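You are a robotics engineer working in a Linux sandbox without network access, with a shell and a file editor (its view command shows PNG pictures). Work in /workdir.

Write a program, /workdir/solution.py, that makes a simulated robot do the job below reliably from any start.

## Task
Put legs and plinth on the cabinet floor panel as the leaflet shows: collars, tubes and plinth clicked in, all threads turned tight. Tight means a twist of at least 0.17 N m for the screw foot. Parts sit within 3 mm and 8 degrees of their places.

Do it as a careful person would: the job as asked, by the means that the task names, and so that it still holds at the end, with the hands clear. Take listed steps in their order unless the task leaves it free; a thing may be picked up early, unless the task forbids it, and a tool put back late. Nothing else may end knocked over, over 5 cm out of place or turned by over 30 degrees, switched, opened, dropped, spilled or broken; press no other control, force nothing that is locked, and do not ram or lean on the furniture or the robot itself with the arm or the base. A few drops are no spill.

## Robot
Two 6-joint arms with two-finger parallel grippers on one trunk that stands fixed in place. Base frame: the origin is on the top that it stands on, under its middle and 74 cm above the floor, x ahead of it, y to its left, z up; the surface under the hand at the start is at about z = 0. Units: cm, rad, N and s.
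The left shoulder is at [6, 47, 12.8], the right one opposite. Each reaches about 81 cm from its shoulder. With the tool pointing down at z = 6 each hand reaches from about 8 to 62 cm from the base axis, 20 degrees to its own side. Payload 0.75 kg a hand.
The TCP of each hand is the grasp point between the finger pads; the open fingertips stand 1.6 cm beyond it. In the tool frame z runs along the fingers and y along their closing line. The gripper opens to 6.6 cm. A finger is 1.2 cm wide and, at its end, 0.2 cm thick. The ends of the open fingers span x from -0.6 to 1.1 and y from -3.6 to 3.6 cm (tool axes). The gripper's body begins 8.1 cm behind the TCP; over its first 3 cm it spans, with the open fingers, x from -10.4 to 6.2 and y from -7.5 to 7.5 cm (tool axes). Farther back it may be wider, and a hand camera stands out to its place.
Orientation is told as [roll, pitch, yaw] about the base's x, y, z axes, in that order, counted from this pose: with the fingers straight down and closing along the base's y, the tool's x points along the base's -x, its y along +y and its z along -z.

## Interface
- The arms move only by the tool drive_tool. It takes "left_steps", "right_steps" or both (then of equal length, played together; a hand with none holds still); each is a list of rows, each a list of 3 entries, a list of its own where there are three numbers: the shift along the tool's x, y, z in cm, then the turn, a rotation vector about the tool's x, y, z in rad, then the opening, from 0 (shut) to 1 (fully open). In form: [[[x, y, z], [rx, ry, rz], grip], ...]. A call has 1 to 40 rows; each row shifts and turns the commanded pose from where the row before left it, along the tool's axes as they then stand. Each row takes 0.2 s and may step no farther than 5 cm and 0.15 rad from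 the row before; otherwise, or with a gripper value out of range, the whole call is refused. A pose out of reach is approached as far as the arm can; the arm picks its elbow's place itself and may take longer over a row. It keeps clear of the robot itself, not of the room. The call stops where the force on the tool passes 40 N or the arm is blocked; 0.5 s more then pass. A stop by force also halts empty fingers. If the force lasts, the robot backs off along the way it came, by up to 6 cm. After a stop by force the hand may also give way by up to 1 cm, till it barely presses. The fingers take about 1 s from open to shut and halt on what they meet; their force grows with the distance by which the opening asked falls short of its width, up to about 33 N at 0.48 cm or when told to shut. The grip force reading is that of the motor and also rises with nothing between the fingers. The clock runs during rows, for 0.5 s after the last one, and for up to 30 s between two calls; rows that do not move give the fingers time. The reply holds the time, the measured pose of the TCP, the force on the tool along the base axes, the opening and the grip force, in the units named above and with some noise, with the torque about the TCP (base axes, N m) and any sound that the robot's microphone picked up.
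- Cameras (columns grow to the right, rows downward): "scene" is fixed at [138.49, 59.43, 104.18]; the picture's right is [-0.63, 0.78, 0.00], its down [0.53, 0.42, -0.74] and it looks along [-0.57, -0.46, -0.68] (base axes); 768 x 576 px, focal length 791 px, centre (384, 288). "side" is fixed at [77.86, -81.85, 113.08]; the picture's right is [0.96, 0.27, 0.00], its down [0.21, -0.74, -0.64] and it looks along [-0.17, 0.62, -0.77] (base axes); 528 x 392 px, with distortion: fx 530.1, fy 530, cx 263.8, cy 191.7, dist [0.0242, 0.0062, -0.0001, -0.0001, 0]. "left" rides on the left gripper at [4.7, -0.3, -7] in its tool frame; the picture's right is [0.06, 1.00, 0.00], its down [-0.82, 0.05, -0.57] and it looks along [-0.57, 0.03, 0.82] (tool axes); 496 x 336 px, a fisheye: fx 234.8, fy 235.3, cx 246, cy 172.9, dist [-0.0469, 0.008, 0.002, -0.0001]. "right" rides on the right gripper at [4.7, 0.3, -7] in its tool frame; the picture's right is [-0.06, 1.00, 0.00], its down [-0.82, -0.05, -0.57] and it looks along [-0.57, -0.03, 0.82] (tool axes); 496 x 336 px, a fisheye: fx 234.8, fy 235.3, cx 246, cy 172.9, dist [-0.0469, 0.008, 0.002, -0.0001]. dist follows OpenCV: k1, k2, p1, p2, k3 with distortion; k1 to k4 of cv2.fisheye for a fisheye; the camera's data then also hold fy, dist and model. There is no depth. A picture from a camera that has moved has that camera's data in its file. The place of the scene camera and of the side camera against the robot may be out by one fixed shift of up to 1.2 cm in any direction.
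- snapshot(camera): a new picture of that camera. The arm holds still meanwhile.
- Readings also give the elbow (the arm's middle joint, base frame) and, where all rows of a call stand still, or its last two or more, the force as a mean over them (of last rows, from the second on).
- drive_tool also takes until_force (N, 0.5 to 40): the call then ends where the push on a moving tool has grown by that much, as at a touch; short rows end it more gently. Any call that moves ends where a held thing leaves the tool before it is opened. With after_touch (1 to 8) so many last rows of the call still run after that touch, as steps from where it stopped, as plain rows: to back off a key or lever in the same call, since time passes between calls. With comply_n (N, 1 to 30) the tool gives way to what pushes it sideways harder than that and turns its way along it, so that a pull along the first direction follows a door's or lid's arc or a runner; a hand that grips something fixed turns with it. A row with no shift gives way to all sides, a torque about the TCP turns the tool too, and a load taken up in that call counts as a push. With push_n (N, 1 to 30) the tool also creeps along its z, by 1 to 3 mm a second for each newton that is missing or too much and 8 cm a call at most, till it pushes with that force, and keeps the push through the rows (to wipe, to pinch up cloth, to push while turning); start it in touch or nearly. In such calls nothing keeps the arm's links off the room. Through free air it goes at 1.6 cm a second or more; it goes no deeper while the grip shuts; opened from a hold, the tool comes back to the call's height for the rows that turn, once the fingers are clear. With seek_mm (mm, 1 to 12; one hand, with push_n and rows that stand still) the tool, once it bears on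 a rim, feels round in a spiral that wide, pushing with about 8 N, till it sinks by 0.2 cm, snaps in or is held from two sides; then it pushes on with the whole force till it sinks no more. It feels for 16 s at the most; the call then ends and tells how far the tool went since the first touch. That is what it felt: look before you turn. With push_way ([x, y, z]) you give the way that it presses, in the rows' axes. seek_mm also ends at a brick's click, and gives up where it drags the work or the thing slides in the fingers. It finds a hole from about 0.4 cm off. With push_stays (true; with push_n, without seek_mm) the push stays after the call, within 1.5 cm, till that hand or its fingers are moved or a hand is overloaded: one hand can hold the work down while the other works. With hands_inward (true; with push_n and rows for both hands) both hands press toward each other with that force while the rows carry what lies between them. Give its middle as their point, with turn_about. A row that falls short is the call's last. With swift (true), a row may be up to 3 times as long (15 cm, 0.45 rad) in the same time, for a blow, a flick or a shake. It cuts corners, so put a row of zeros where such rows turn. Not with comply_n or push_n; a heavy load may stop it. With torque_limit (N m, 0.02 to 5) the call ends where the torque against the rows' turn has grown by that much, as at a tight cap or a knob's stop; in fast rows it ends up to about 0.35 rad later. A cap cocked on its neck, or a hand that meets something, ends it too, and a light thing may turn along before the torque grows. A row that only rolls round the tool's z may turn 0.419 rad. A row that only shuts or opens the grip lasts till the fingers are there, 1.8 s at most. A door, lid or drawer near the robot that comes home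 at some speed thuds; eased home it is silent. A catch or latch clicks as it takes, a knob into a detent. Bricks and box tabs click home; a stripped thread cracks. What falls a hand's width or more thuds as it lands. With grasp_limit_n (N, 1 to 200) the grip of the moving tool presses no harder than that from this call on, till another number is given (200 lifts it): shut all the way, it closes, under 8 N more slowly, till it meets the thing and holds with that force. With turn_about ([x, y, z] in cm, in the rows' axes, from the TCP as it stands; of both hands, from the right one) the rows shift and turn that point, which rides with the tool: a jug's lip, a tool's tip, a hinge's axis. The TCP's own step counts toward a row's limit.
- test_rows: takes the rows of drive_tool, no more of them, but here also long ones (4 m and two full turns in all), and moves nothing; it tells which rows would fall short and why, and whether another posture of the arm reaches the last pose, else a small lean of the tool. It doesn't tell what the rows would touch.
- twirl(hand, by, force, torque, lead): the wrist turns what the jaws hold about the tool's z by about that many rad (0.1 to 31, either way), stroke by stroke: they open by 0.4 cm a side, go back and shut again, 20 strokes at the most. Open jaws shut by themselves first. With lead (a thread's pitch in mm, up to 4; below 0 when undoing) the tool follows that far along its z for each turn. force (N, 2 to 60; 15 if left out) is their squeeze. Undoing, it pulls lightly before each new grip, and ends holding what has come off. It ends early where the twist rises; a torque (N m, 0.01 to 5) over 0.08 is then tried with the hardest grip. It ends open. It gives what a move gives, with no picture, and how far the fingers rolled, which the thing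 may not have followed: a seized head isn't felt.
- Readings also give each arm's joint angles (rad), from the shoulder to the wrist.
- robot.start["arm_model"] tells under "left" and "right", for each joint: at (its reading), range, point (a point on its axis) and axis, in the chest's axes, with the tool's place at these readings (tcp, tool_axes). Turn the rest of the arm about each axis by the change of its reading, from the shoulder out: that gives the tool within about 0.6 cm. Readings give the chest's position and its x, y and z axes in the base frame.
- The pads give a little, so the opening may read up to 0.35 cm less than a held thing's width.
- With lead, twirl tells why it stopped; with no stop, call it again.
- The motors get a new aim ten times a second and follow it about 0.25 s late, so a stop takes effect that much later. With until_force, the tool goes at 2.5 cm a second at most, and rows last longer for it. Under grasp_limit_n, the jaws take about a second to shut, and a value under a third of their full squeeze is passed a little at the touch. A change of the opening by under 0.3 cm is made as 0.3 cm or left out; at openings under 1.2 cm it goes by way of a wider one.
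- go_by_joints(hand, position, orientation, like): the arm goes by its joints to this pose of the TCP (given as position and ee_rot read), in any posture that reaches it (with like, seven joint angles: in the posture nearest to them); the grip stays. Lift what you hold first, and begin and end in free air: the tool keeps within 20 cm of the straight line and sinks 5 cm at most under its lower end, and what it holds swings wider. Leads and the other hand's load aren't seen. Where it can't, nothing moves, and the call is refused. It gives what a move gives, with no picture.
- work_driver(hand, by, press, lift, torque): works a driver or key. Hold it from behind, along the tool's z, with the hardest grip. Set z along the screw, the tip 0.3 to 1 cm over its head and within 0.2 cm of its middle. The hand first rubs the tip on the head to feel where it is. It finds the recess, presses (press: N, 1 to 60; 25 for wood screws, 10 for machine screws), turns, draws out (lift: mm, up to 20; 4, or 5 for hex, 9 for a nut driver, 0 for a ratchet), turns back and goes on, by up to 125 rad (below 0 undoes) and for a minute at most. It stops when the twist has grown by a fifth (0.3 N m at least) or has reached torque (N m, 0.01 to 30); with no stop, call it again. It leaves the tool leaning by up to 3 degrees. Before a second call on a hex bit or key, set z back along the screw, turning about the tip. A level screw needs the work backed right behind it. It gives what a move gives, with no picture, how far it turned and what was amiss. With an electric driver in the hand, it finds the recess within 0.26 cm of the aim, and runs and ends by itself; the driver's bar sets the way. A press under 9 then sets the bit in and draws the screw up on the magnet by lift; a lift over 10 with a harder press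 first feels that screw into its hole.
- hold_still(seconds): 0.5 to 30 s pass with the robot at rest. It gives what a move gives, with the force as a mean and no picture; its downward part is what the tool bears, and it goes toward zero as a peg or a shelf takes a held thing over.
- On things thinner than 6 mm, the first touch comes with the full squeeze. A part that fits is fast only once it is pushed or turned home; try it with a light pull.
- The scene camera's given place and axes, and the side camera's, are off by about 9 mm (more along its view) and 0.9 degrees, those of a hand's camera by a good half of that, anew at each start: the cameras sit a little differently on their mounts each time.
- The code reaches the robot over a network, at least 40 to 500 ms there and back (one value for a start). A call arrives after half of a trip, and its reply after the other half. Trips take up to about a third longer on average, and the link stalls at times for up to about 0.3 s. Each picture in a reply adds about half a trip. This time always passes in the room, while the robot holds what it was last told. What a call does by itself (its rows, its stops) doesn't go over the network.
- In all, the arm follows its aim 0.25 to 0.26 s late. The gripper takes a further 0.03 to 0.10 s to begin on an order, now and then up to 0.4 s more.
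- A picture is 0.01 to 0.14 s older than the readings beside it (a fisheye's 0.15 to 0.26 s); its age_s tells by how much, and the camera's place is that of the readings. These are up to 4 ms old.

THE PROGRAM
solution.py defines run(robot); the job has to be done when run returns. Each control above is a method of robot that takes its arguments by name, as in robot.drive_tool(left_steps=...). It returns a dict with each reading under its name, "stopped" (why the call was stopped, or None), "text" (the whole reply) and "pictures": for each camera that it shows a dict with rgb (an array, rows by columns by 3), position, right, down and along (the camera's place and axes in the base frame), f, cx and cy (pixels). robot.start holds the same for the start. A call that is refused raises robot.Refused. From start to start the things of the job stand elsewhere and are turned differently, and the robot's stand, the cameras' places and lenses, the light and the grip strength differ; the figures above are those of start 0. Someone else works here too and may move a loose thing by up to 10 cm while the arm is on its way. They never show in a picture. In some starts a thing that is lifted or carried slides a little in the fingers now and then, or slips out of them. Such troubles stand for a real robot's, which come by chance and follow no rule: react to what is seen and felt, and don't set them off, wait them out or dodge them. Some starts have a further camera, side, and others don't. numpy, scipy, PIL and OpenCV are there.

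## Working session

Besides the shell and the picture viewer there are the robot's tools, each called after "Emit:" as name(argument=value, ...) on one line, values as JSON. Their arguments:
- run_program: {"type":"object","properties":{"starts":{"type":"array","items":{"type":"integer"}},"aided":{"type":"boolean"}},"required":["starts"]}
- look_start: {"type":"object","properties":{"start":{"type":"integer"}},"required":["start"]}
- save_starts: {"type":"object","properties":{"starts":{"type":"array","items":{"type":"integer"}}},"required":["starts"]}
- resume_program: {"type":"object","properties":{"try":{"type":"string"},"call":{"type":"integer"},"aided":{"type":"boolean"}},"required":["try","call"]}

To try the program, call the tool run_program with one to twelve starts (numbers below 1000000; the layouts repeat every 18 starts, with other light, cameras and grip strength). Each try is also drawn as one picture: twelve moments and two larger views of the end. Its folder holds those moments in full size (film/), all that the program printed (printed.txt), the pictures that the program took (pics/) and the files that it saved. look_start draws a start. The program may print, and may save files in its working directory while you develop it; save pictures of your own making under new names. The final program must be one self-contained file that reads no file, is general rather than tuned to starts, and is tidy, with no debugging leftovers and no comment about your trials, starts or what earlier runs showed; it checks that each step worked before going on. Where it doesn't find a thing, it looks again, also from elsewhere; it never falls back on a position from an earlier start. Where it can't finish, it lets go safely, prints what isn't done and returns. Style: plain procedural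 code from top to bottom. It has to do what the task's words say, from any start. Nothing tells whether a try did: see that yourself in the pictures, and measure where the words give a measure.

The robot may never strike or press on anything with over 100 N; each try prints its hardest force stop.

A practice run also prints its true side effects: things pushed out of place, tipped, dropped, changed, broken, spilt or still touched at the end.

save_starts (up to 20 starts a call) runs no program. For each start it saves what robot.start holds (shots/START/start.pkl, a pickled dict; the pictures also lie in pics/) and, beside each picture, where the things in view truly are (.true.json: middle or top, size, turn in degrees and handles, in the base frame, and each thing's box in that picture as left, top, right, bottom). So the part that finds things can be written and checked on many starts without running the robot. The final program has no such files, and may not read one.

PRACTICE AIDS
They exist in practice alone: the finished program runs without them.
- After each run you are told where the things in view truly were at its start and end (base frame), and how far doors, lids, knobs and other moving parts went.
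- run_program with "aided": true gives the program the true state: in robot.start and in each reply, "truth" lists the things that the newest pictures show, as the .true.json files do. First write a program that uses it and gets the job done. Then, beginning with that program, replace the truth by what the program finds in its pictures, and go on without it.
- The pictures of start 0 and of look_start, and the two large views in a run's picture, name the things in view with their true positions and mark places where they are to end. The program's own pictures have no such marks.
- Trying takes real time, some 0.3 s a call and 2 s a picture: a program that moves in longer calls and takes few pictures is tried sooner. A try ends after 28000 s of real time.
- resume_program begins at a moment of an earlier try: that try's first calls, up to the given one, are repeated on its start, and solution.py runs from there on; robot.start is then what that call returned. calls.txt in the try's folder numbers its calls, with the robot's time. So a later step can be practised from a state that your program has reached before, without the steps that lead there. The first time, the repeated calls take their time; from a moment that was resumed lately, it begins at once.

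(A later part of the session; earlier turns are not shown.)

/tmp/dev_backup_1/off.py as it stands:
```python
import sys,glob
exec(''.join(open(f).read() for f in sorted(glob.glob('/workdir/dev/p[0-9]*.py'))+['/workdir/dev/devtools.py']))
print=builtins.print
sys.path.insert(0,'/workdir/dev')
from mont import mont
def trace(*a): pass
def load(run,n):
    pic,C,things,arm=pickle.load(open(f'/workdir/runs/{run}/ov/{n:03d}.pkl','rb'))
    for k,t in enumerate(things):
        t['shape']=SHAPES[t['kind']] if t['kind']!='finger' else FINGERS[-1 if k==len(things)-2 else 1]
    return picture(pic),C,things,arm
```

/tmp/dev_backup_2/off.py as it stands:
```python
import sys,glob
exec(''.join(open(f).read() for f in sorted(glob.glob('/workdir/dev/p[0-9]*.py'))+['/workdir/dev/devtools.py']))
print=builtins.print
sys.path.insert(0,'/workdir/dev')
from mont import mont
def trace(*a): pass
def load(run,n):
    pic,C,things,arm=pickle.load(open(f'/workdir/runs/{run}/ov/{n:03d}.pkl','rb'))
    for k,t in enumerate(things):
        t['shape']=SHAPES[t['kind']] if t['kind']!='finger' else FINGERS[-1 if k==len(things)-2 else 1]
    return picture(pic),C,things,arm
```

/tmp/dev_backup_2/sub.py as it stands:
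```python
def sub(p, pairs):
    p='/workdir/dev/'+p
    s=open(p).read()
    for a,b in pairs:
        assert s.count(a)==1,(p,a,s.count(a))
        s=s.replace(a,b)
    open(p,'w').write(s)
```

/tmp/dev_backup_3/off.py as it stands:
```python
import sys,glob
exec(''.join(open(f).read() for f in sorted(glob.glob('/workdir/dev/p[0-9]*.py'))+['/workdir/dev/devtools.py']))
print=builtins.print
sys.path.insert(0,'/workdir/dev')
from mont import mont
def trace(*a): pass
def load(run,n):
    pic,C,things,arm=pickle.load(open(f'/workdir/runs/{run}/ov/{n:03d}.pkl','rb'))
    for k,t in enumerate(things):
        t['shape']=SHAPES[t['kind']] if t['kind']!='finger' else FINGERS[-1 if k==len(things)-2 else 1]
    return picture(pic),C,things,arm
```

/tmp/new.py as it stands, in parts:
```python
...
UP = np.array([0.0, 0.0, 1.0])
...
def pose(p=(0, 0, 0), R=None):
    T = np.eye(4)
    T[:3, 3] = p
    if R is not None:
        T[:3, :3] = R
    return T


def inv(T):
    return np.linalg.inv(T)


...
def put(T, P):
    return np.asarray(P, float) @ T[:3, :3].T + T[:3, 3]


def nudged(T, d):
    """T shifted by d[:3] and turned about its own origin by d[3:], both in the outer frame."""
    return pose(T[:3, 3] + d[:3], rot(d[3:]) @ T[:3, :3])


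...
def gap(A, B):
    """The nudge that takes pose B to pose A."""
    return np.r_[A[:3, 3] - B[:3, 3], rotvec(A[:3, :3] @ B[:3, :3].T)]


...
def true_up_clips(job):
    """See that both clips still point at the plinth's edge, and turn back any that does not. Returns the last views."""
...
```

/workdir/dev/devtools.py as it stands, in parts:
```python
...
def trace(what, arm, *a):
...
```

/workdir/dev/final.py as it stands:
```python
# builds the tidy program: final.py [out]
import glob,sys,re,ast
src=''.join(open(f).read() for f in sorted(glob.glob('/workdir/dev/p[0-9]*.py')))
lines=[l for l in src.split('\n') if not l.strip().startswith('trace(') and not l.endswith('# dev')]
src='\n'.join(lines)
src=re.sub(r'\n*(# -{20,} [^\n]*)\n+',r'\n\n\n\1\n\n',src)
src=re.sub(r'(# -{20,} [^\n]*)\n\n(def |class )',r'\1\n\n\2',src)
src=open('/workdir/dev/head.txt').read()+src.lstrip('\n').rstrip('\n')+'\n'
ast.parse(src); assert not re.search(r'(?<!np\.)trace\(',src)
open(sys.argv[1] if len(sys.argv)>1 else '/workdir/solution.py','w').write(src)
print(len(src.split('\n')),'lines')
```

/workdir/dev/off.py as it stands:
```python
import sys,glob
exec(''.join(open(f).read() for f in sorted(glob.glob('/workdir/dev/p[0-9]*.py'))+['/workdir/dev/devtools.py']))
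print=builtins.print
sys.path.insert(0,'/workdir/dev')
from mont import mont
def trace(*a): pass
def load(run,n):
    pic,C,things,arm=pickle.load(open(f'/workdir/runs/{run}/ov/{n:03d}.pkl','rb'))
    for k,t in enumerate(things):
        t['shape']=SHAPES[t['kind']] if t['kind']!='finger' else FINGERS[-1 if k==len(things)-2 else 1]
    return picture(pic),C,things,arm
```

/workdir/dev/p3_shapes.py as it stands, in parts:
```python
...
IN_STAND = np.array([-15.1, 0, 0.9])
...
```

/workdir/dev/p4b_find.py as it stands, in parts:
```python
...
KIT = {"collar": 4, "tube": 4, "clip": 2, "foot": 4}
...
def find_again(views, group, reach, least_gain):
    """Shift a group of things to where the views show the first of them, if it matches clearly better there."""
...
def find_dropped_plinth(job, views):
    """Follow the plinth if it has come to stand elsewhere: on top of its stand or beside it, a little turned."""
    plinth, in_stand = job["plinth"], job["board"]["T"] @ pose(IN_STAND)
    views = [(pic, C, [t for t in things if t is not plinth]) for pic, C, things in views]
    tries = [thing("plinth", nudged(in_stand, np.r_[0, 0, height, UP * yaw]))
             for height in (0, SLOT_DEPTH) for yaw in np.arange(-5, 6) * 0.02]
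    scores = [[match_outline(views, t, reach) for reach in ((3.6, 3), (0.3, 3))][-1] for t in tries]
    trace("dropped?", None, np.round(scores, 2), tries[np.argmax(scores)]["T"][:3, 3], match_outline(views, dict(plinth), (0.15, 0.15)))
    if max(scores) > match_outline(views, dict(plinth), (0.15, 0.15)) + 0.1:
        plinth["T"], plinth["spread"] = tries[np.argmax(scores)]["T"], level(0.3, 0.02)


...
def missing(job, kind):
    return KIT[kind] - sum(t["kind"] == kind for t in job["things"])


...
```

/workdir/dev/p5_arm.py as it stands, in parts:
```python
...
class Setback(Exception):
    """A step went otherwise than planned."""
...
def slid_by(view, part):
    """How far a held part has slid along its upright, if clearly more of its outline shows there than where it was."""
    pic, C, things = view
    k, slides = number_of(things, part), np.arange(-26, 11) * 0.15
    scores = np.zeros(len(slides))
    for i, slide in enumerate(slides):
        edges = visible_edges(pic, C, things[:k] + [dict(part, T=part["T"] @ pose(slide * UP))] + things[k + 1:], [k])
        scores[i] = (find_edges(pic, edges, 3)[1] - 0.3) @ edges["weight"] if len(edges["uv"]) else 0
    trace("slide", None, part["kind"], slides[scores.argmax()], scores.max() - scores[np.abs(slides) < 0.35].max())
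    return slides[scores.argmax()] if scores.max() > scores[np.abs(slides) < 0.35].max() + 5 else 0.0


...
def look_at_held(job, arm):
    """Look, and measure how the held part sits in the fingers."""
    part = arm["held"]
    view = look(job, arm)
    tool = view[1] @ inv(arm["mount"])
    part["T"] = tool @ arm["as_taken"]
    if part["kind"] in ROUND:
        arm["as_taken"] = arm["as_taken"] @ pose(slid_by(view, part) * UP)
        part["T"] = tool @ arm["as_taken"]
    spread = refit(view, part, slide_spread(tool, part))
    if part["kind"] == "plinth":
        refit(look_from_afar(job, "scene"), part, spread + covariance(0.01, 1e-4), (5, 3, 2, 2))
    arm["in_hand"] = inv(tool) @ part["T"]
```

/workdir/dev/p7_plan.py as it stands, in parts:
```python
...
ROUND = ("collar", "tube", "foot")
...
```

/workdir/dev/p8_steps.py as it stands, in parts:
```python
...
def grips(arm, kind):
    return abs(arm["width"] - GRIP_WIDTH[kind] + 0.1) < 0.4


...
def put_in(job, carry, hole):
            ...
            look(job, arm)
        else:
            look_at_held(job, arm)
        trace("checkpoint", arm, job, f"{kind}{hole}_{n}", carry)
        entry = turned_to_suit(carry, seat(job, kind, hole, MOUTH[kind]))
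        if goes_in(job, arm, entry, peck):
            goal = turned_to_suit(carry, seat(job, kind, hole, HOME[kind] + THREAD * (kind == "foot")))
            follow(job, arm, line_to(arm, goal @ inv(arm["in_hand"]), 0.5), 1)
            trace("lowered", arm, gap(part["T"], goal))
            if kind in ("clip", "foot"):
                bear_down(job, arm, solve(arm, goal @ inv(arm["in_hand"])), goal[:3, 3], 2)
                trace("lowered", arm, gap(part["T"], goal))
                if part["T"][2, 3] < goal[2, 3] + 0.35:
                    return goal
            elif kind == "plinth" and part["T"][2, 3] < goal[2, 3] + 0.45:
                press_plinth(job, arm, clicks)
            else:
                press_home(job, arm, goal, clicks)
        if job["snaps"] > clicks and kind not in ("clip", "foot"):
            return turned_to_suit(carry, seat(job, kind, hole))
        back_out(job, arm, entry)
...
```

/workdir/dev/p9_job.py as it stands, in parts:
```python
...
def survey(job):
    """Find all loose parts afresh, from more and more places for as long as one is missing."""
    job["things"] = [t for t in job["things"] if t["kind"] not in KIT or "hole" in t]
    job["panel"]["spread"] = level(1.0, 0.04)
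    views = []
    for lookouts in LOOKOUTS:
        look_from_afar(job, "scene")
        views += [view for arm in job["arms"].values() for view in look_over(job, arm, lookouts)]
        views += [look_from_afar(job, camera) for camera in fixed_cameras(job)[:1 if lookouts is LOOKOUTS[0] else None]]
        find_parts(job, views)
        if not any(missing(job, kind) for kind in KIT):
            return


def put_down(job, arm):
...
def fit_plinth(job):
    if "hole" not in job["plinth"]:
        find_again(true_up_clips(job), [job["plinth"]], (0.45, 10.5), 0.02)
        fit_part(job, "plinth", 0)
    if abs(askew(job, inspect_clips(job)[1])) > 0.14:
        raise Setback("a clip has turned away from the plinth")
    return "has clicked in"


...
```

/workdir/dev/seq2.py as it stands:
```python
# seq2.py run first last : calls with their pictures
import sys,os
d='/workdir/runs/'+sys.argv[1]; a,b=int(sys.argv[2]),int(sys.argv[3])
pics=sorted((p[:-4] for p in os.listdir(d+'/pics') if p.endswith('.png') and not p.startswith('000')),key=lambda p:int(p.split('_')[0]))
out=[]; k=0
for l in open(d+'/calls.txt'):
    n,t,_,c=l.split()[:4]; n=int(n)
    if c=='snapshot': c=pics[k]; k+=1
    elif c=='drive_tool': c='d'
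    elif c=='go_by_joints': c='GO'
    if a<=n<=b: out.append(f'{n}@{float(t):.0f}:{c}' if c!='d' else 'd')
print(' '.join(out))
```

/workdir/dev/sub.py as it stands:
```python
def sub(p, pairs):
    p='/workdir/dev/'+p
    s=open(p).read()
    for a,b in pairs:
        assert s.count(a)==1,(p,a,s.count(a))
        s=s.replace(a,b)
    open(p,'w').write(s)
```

View /tmp/v.png

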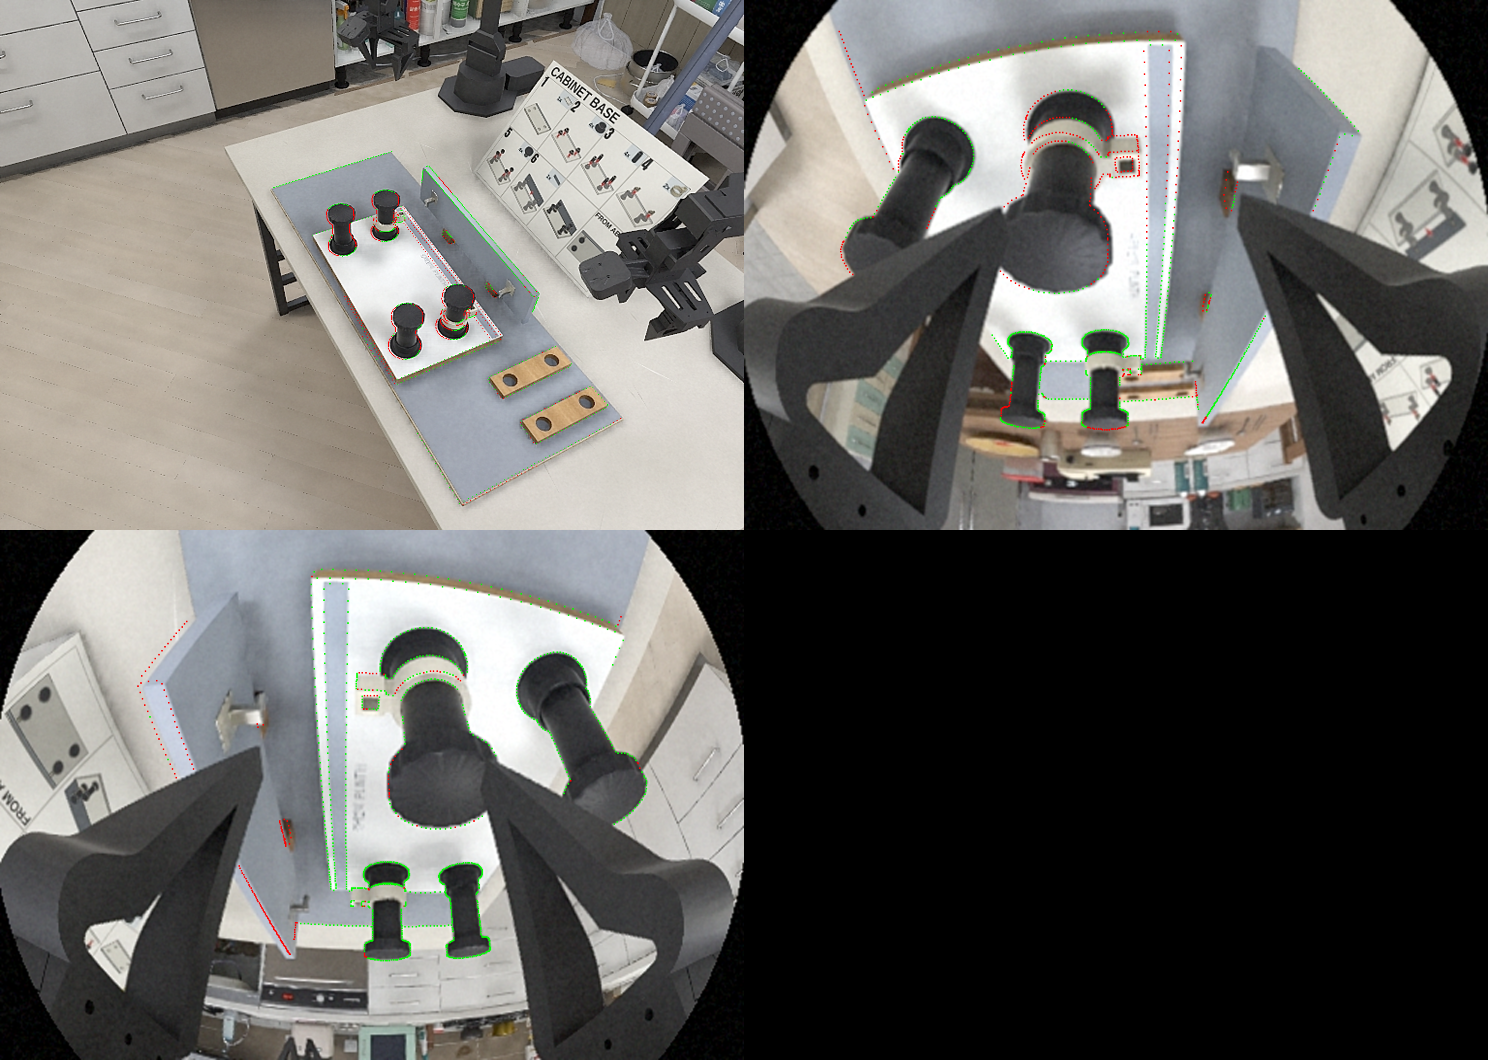

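```bash
cd /workdir/dev; python3 - <<'E'
from sub import sub
sub('p4b_find.py',[('''    plinth, in_stand = job["plinth"], job["board"]["T"] @ pose(IN_STAND)
''','''    plinth, board = job["plinth"], job["board"]["T"]
    low = board @ pose(np.r_[put(inv(board), plinth["T"][:3, 3])[:2], IN_STAND[2]])
'''),('nudged(in_stand, np.r_[0, 0, height, UP * yaw])','nudged(low, np.r_[0, 0, height, UP * yaw])')])
sub('p9_job.py',[('''        find_again(true_up_clips(job), [job["plinth"]], (0.45, 10.5), 0.02)
''','''        views = true_up_clips(job)
        find_again(views, [job["plinth"]], (0.45, 10.5), 0.02)
        if job["setbacks"]:
            find_dropped_plinth(job, views)
'''),('''        if not any(missing(job, kind) for kind in KIT):
            return
''','''        if not any(missing(job, kind) for kind in KIT):
            del job["kept_clear"][1:]
            return
''')])
E
cd ..; for r in runs/03[15]_* runs/04[2-5]_*; do s=$(cat $r/printed.txt $r/log.txt 2>/dev/null | grep -E "^(Setback|Not done|Looking|Going)" | sort | uniq -c | tr -s ' ' | tr '\n' ';'); echo "$(basename $r): $s"; done
```

```text
031_start2016:  1 Setback: a plinth is not where it was seen.;
031_start2018:  1 Setback: a foot does not get tight.;
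031_start2021: 
031_start2022:  1 Setback: a collar is not where it was seen.;
031_start2023:  1 Not done: clip 1, clip 3, foot 2, foot 1, foot 4, foot 3, plinth.; 5 Setback: a clip is not where it was seen.;
031_start2025:  1 Setback: a collar is not where it was seen.; 1 Setback: the right hand's picture does not match the kit.;
031_start2026: 
031_start2027: 
031_start2028:  1 Setback: a clip is not where it was seen.;
031_start2029: 
031_start2032: 
031_start2033:  2 Setback: a plinth is not where it was seen.;
035_start3600:  2 Setback: a foot is not where it was seen.; 1 Setback: a part is not to be found.;
035_start3601: 
035_start3602:  1 Setback: a clip is not where it was seen.;
035_start3603:  1 Setback: the right hand has no proper hold of a collar.;
035_start3604: 
035_start3605:  1 Setback: a collar does not go into its seat.; 1 Setback: a collar is not where it was seen.;
035_start3606:  1 Not done: plinth.; 1 Setback: a clip is not where it was seen.; 1 Setback: a plinth does not go into its seat.; 4 Setback: no hand can take a plinth to its place.; 1 Setback: something lies where a plinth was to stand.;
035_start3607: 
035_start3608:  1 Setback: the right hand's picture does not match the kit.;
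035_start3609: 
035_start3614:  1 Setback: a clip is not where it was seen.;
035_start3615:  1 Setback: a clip does not go into its seat.;
042_start5400: 
042_start5401:  1 Setback: a collar is not where it was seen.;
042_start5402: 
042_start5403: 
042_start5404:  1 Setback: a clip is not where it was seen.;
042_start5405:  1 Not done: foot 3, plinth.; 1 Setback: a collar is not where it was seen.; 1 Setback: a foot has slipped out of the left hand.; 5 Setback: a part is not to be found.;
042_start5406: 
042_start5407: 
042_start5408: 
042_start5409: 
042_start5410: 
042_start5411: 
043_start5405: 
044_start5412:  1 Setback: a clip is not where it was seen.;
044_start5413: 
044_start5414:  1 Setback: a clip is not where it was seen.; 1 Setback: the left hand has no proper hold of a clip.;
044_start5415: 
044_start5416: 
044_start5417:  1 Setback: a clip is not where it was seen.;
044_start7201:  1 Setback: a clip is not where it was seen.;
044_start7203:  1 Setback: the right hand's picture does not match the kit.;
044_start7205: 
044_start7207: 
044_start7209: 
044_start7211: 
045_start5414:  1 Setback: a clip is not where it was seen.;
045_start9000: 
045_start9002:  1 Not done: plinth.; 1 Setback: a plinth has slipped out of the left hand.; 4 Setback: a plinth is not where it was seen.;
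045_start9004: 
045_start9006: 
045_start9008:  1 Setback: a clip is not where it was seen.;
045_start9010:  1 Setback: a clip is not where it was seen.; 1 Setback: a foot does not go into its seat.;
045_start9012:  1 Not done: clip 1, clip 3, foot 2, foot 1, foot 4, foot 3, plinth.; 1 Setback: a tube does not go into its seat.; 5 Setback: no hand can take a clip to its place.; 1 Setback: something lies where a tube was to stand.;
045_start9013:  1 Setback: a clip is not where it was seen.;
045_start9014:  1 Setback: a clip does not go into its seat.;
045_start9016: 
045_start9017:  1 Setback: the fingers miss a foot's rim.;
```

```bash
cd /workdir/dev; cat > t56.py <<'E'
from off import *
import off
out=[]; last=[]
def tr(what,arm,*a):
    if what=='slide': last[:]=a
off.trace=tr
runs=[r for r in sorted(os.listdir('/workdir/runs')) if os.path.isdir(f'/workdir/runs/{r}/ov') and int(r[:3])>=29]
for run in runs[int(sys.argv[1])::2]:
    for f in sorted(glob.glob(f'/workdir/runs/{run}/ov/*_refit.jpg')):
        n=int(os.path.basename(f)[:3]); pic,C,things,_=load(run,n)
        held=[t for t in things if t.get('held')]
        if not held or pic['rgb'].shape[1]!=496: continue
        arm=load(run,n-1)[3]
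        if not arm or arm.get('as_taken') is None: continue
        part=held[0]; last[:]=[part['kind'],0,0]; fitted=part['T']
        if part['kind'] in ROUND:
            part['T']=C@inv(arm['mount'])@arm['as_taken']; slid_by((pic,C,things),part)
        out.append((run,n,*last,arm['width'],gap(fitted,part['T'])[2]))
pickle.dump(out,open(f'/tmp/sl{sys.argv[1]}.pkl','wb'))
E
time (OMP_NUM_THREADS=1 timeout 500 python3 t56.py 0 & OMP_NUM_THREADS=1 timeout 500 python3 t56.py 1; wait); python3 - <<'E'
import pickle,numpy as np
o=pickle.load(open('/tmp/sl0.pkl','rb'))+pickle.load(open('/tmp/sl1.pkl','rb'))
for kind in('collar','tube','foot','clip','plinth'):
    x=[r for r in o if r[2]==kind]
    print(kind,len(x),'width',np.percentile([r[5] for r in x],[0,1,5,50,95,99,100]).round(2))
    for r in x:
        if r[4]>1.5: print('    ',r[0],r[1],round(r[3],2),round(r[4],1),round(r[6],2))
E
```

```text
collar 278 width [4.03 4.03 4.06 4.16 4.19 4.19 4.19]
     040_start14 64 -0.75 50.0 -0.8
     039_start3615 27 -0.45 20.6 -0.48
tube 396 width [3.2  3.2  3.21 3.23 3.27 3.29 3.3 ]
     031_start2028 65 0.45 5.1 0.16
     032_start17 57 0.6 4.5 0.17
     032_start17 94 0.6 1.8 0.05
     032_start4 72 1.2 3.9 0.09
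     034_start10 37 0.45 2.1 0.1
     034_start19 42 0.45 6.1 0.03
     036_start3605 57 0.45 4.5 0.14
     036_start3605 72 0.6 6.2 0.23
     036_start3615 67 0.45 3.7 0.16
     038_start3605 46 0.45 3.7 0.18
     031_start2027 61 0.45 4.9 0.2
     031_start2029 67 0.45 1.8 0.17
     031_start2033 56 0.6 6.4 0.22
     032_start14 84 0.45 2.7 0.16
     032_start14 89 0.45 1.6 0.05
     032_start14 97 0.45 2.8 0.2
     032_start3 57 0.45 4.5 0.21
     032_start3 62 1.05 3.4 0.12
     032_start6 57 0.45 4.1 -0.07
     039_start3600 115 1.2 4.9 0.05
foot 182 width [4.96 4.98 4.99 5.02 5.05 5.06 5.07]
     031_start2028 124 0.45 34.4 0.41
clip 408 width [3.51 4.23 4.24 4.34 4.38 4.39 4.39]
plinth 211 width [1.15 1.15 1.15 1.15 1.17 1.18 1.18]
real	1m29.590s
user	2m47.510s
sys	0m1.593s
```

```bash
cd /workdir/dev; python3 - <<'E'
from sub import sub
sub('p5_arm.py',[('"""How far a held part has slid along its upright, if clearly more of its outline shows there than where it was."""',
 '"""How far a held part has slid down in the fingers, if clearly more of its outline shows there than where it was."""'),
 ('np.arange(-26, 11) * 0.15','np.arange(-2, 27) * 0.15'),
 ('pose(slide * UP))] + things[k + 1:]','pose(-slide * UP))] + things[k + 1:]'),
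 ('scores.max() - scores[np.abs(slides) < 0.35].max())','scores.max() - scores[slides < 0.35].max())'),
 ('scores[np.abs(slides) < 0.35].max() + 5','scores[slides < 0.35].max() + 3'),
 ('pose(slid_by(view, part) * UP)','pose(-slid_by(view, part) * UP)')])
sub('p8_steps.py',[('''            trace("lowered", arm, gap(part["T"], goal))
            if kind in ("clip", "foot"):
''','''            trace("lowered", arm, gap(part["T"], goal))
            if not grips(arm, kind):
                raise Setback(f"a {kind} has caught on its seat and shifted in the fingers")
            if kind in ("clip", "foot"):
''')])
E
python3 t52.py; python3 t55.py "[('973_scene','976_right','980_left')]"; python3 - <<'E'
import pickle,numpy as np
o=pickle.load(open('/tmp/sl0.pkl','rb'))+pickle.load(open('/tmp/sl1.pkl','rb'))
print([(r[0],r[1],r[5]) for r in o if r[2]=='clip' and r[5]<4.2])
E
cd ..; python3 dev/seq2.py 045_start9010 0 2000 | tr ' ' '\n' | grep -v '^d$' | tr '\n' ' ' | cut -c1-6000; cat runs/045_start9010/printed.txt
```

```text
[61. 42.] [ 41.28 -30.45   5.32]
   slide tube 2.25 15.574741539819701
296_right [-0.   -0.06 -0.03  0.    0.   -0.  ] tube-seat [-0.09 -0.12  0.61]
   slide tube 0.0 0.0
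309_right [ 0.14 -0.03 -0.16  0.    0.03 -0.  ] tube-seat [-0.14  0.11 -0.27]
   slide tube 0.0 0.0
359_right [ 0.13 -0.01 -0.17  0.    0.03 -0.  ] tube-seat [ 0.19  0.31 -0.06]
   slide tube -0.15 0.0
425_right [ 0.24  0.04 -0.44 -0.    0.05  0.  ] tube-seat [-9.69  9.88 -1.32]
   again? plinth 0.027 [-0.  -2.4  0. ]
   dropped? [0.29 0.36 0.36 0.48 0.55 0.5  0.37 0.31 0.33 0.29 0.25 0.32 0.38 0.39 0.43 0.71 0.55 0.43 0.41 0.36 0.29 0.27] [44.96  2.87  5.8 ] 0.49660329629389677
0.30411648750305176 4.322355508804321
('973_scene', '976_right', '980_left') [43.76  2.9   7.7 ] -1.245796304534851
[('034_start16', 76, 3.53), ('034_start16', 84, 3.51)]
1@0:001_scene 2@4:002_scene 3@5:003_scene 4@6:GO 6@10:GO 8@13:009_left 10@17:011_left 12@20:GO 14@24:016_right 16@28:019_right 18@30:021_scene 19@39:022_scene 20@41:GO 22@44:025_left 24@47:028_left 26@51:GO 28@54:033_right 30@57:035_right 32@61:038_scene 33@63:039_side 34@75:GO 36@80:043_right 38@83:046_right 40@86:049_right 44@96:054_right 51@109:GO 53@113:065_left 55@115:068_left 58@118:071_left 64@127:078_left 76@160:GO 78@164:095_right 80@166:097_right 82@168:100_right 87@178:106_right 93@193:GO 95@196:115_right 97@199:117_right 100@202:120_right 106@211:127_right 113@224:GO 115@228:138_left 117@231:140_left 119@233:142_left 127@244:151_left 142@280:GO 144@283:170_right 146@285:172_right 148@287:174_right 153@294:180_right 159@304:GO 161@308:188_right 163@309:190_right 165@311:193_right 170@321:198_right 186@354:GO 188@357:218_right 190@360:220_right 192@362:222_right 196@369:226_right 202@378:GO 204@381:235_right 206@383:237_right 208@385:239_right 212@392:243_right 223@413:GO 225@416:258_right 227@418:260_right 229@420:262_right 233@428:266_right 240@441:GO 242@445:276_left 244@447:278_left 246@449:280_left 252@458:286_left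 270@486:GO 272@492:308_right 274@495:310_right 276@497:312_right 280@505:316_right 295@532:GO 297@536:334_right 299@538:336_right 301@540:338_right 305@549:343_right 314@565:GO 316@568:354_left 318@571:356_left 320@573:358_left 324@580:363_left 345@610:GO 347@613:387_right 349@616:389_right 352@618:392_right 359@628:399_right 374@660:GO 376@663:417_left 378@665:419_left 381@669:422_left 386@679:428_left 393@696:GO 395@701:437_right 397@703:439_right 399@705:441_right 403@712:445_right 413@726:456_right 416@729:459_right 419@737:GO 421@740:464_left 423@743:466_left 426@750:469_scene 427@754:470_scene 428@755:GO 430@759:473_left 432@763:475_left 434@766:GO 436@770:479_right 438@774:481_right 440@776:483_scene 441@783:GO 443@786:486_left 445@788:488_left 448@791:491_left 453@799:496_left 460@810:503_left 463@813:506_left 465@828:GO 467@832:511_left 469@834:513_left 471@837:515_left 475@846:519_left 482@859:GO 484@864:528_right 486@866:530_right 488@868:532_right 492@876:537_right 502@889:GO 504@892:549_right 507@896:552_right 510@905:555_right 513@913:558_right 516@922:562_right 520@931:566_right 523@940:569_right 526@949:572_right 530@958:576_right 533@966:579_right 536@975:583_right 539@983:586_right 543@993:590_right 546@1002:593_right 549@1010:596_right 552@1019:599_right 555@1027:603_right 558@1036:606_right 561@1044:609_right 564@1052:612_right 567@1061:615_right 570@1069:618_right 573@1078:622_right 576@1086:625_right 579@1095:628_right 582@1104:631_right 585@1112:634_right 588@1121:637_right 591@1129:640_right 596@1140:646_right 599@1148:649_right 602@1157:652_right 605@1165:655_right 608@1174:658_right 611@1182:661_right 614@1190:664_right 617@1199:668_right 620@1207:671_right 623@1216:674_right 627@1225:678_right 630@1232:681_right 633@1239:684_right 636@1248:687_right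 639@1256:690_right 642@1265:694_right 645@1274:697_right 650@1288:702_scene 651@1299:GO 653@1302:705_left 655@1304:707_left 657@1307:709_left 662@1317:714_left 669@1330:GO 671@1335:723_right 673@1337:725_right 675@1339:727_right 679@1349:731_right 688@1361:741_right 697@1372:750_right 707@1384:760_right 716@1396:769_right 728@1411:781_right 736@1421:789_right 745@1432:799_right 754@1444:808_right 763@1455:817_right 772@1467:826_right 783@1481:837_scene 785@1500:839_right 793@1515:847_scene 794@1519:848_scene 795@1521:GO 797@1524:851_left 799@1528:853_left 801@1531:GO 803@1535:857_right 805@1539:859_right 807@1542:861_scene 808@1546:GO 810@1549:864_right 812@1552:866_right 814@1554:868_right 818@1562:872_right 827@1575:GO 829@1577:883_right 832@1584:886_right 835@1601:889_right 838@1618:892_right 841@1636:896_right 844@1653:899_right 847@1670:902_right 850@1687:905_right 853@1705:908_right 856@1722:912_right 859@1739:915_right 862@1756:918_right 866@1777:922_right 869@1785:925_right 872@1794:928_right 875@1803:931_right 880@1819:937_scene 881@1822:GO 883@1826:940_left 885@1829:942_left 888@1833:945_left 895@1845:952_left 903@1856:GO 905@1858:962_left 908@1862:965_left 911@1874:968_left 914@1886:971_left 917@1898:974_left 920@1910:977_left 923@1922:981_left 926@1934:984_left 929@1947:987_left 932@1959:990_left 935@1972:993_left 938@1984:996_left 941@1996:999_left 944@2008:1002_left 947@2020:1006_left 950@2033:1009_left 953@2045:1012_left 957@2059:1016_left 960@2066:1019_left 963@2073:1022_left 966@2081:1025_left 971@2094:1030_scene 972@2096:GO 974@2099:1033_left 976@2101:1035_left 978@2103:1037_left 982@2110:1041_left 994@2127:GO 996@2130:1055_left 999@2136:1058_left 1002@2152:1061_left 1005@2167:1064_left 1008@2183:1067_left 1011@2198:1070_left 1014@2214:1074_left 1017@2229:1077_left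 1020@2245:1080_left 1023@2261:1083_left 1026@2277:1086_left 1030@2296:1090_left 1033@2304:1093_left 1037@2314:1097_left 1040@2323:1101_left 1046@2338:1107_scene 1047@2340:1108_scene 1048@2342:GO 1050@2346:1111_right 1052@2351:GO 1054@2355:1115_left 1055@2359:GO 1057@2362:1118_left 1059@2364:1120_left 1061@2366:1122_left 1067@2374:1128_left 1068@2375:1129_scene 1083@2395:1144_scene 1085@2401:GO 1087@2405:1148_right 1089@2410:GO 1091@2414:1152_left 
The collar 4 has clicked in.
The collar 3 has clicked in.
The collar 2 has clicked in.
The collar 1 has clicked in.
The tube 4 has clicked in.
The tube 2 has clicked in.
The tube 3 has clicked in.
The tube 1 has clicked in.
The clip 1 is on its tube.
Setback: a clip is not where it was seen.
The clip 3 is on its tube.
The foot 2 is down and tight, at a twist of 0.23 N m or more.
Setback: a foot does not go into its seat.
The foot 1 is down and tight, at a twist of 0.25 N m or more.
The foot 4 is down and tight, at a twist of 0.23 N m or more.
The foot 3 is down and tight, at a twist of 0.39 N m or more.
The plinth has clicked in.
Legs and plinth are fitted.
```

```bash
cd /workdir; python3 dev/final.py; cp solution.py dev/solution_046.py; awk 'length>130' solution.py; python3 -m pyflakes solution.py 2>&1 | head; diff dev/solution_045.py solution.py
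```

```text
2052 lines
python3.13: No module named pyflakes
730a731,742
> def find_dropped_plinth(job, views):
>     """Follow the plinth if it has come to stand elsewhere: on top of its stand or beside it, a little turned."""
>     plinth, board = job["plinth"], job["board"]["T"]
>     low = board @ pose(np.r_[put(inv(board), plinth["T"][:3, 3])[:2], IN_STAND[2]])
>     views = [(pic, C, [t for t in things if t is not plinth]) for pic, C, things in views]
>     tries = [thing("plinth", nudged(low, np.r_[0, 0, height, UP * yaw]))
>              for height in (0, SLOT_DEPTH) for yaw in np.arange(-5, 6) * 0.02]
>     scores = [[match_outline(views, t, reach) for reach in ((3.6, 3), (0.3, 3))][-1] for t in tries]
>     if max(scores) > match_outline(views, dict(plinth), (0.15, 0.15)) + 0.1:
>         plinth["T"], plinth["spread"] = tries[np.argmax(scores)]["T"], level(0.3, 0.02)
> 
> 
922a935,945
> def slid_by(view, part):
>     """How far a held part has slid down in the fingers, if clearly more of its outline shows there than where it was."""
>     pic, C, things = view
>     k, slides = number_of(things, part), np.arange(-2, 27) * 0.15
>     scores = np.zeros(len(slides))
>     for i, slide in enumerate(slides):
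>         edges = visible_edges(pic, C, things[:k] + [dict(part, T=part["T"] @ pose(-slide * UP))] + things[k + 1:], [k])
>         scores[i] = (find_edges(pic, edges, 3)[1] - 0.3) @ edges["weight"] if len(edges["uv"]) else 0
>     return slides[scores.argmax()] if scores.max() > scores[slides < 0.35].max() + 3 else 0.0
> 
> 
938a962,964
>     if part["kind"] in ROUND:
>         arm["as_taken"] = arm["as_taken"] @ pose(-slid_by(view, part) * UP)
>         part["T"] = tool @ arm["as_taken"]
1590a1617,1618
>             if not grips(arm, kind):
>                 raise Setback(f"a {kind} has caught on its seat and shifted in the fingers")
1935a1964
>             del job["kept_clear"][1:]
1984c2013,2016
<         find_again(true_up_clips(job), [job["plinth"]], (0.45, 10.5), 0.02)
---
>         views = true_up_clips(job)
>         find_again(views, [job["plinth"]], (0.45, 10.5), 0.02)
>         if job["setbacks"]:
>             find_dropped_plinth(job, views)
```

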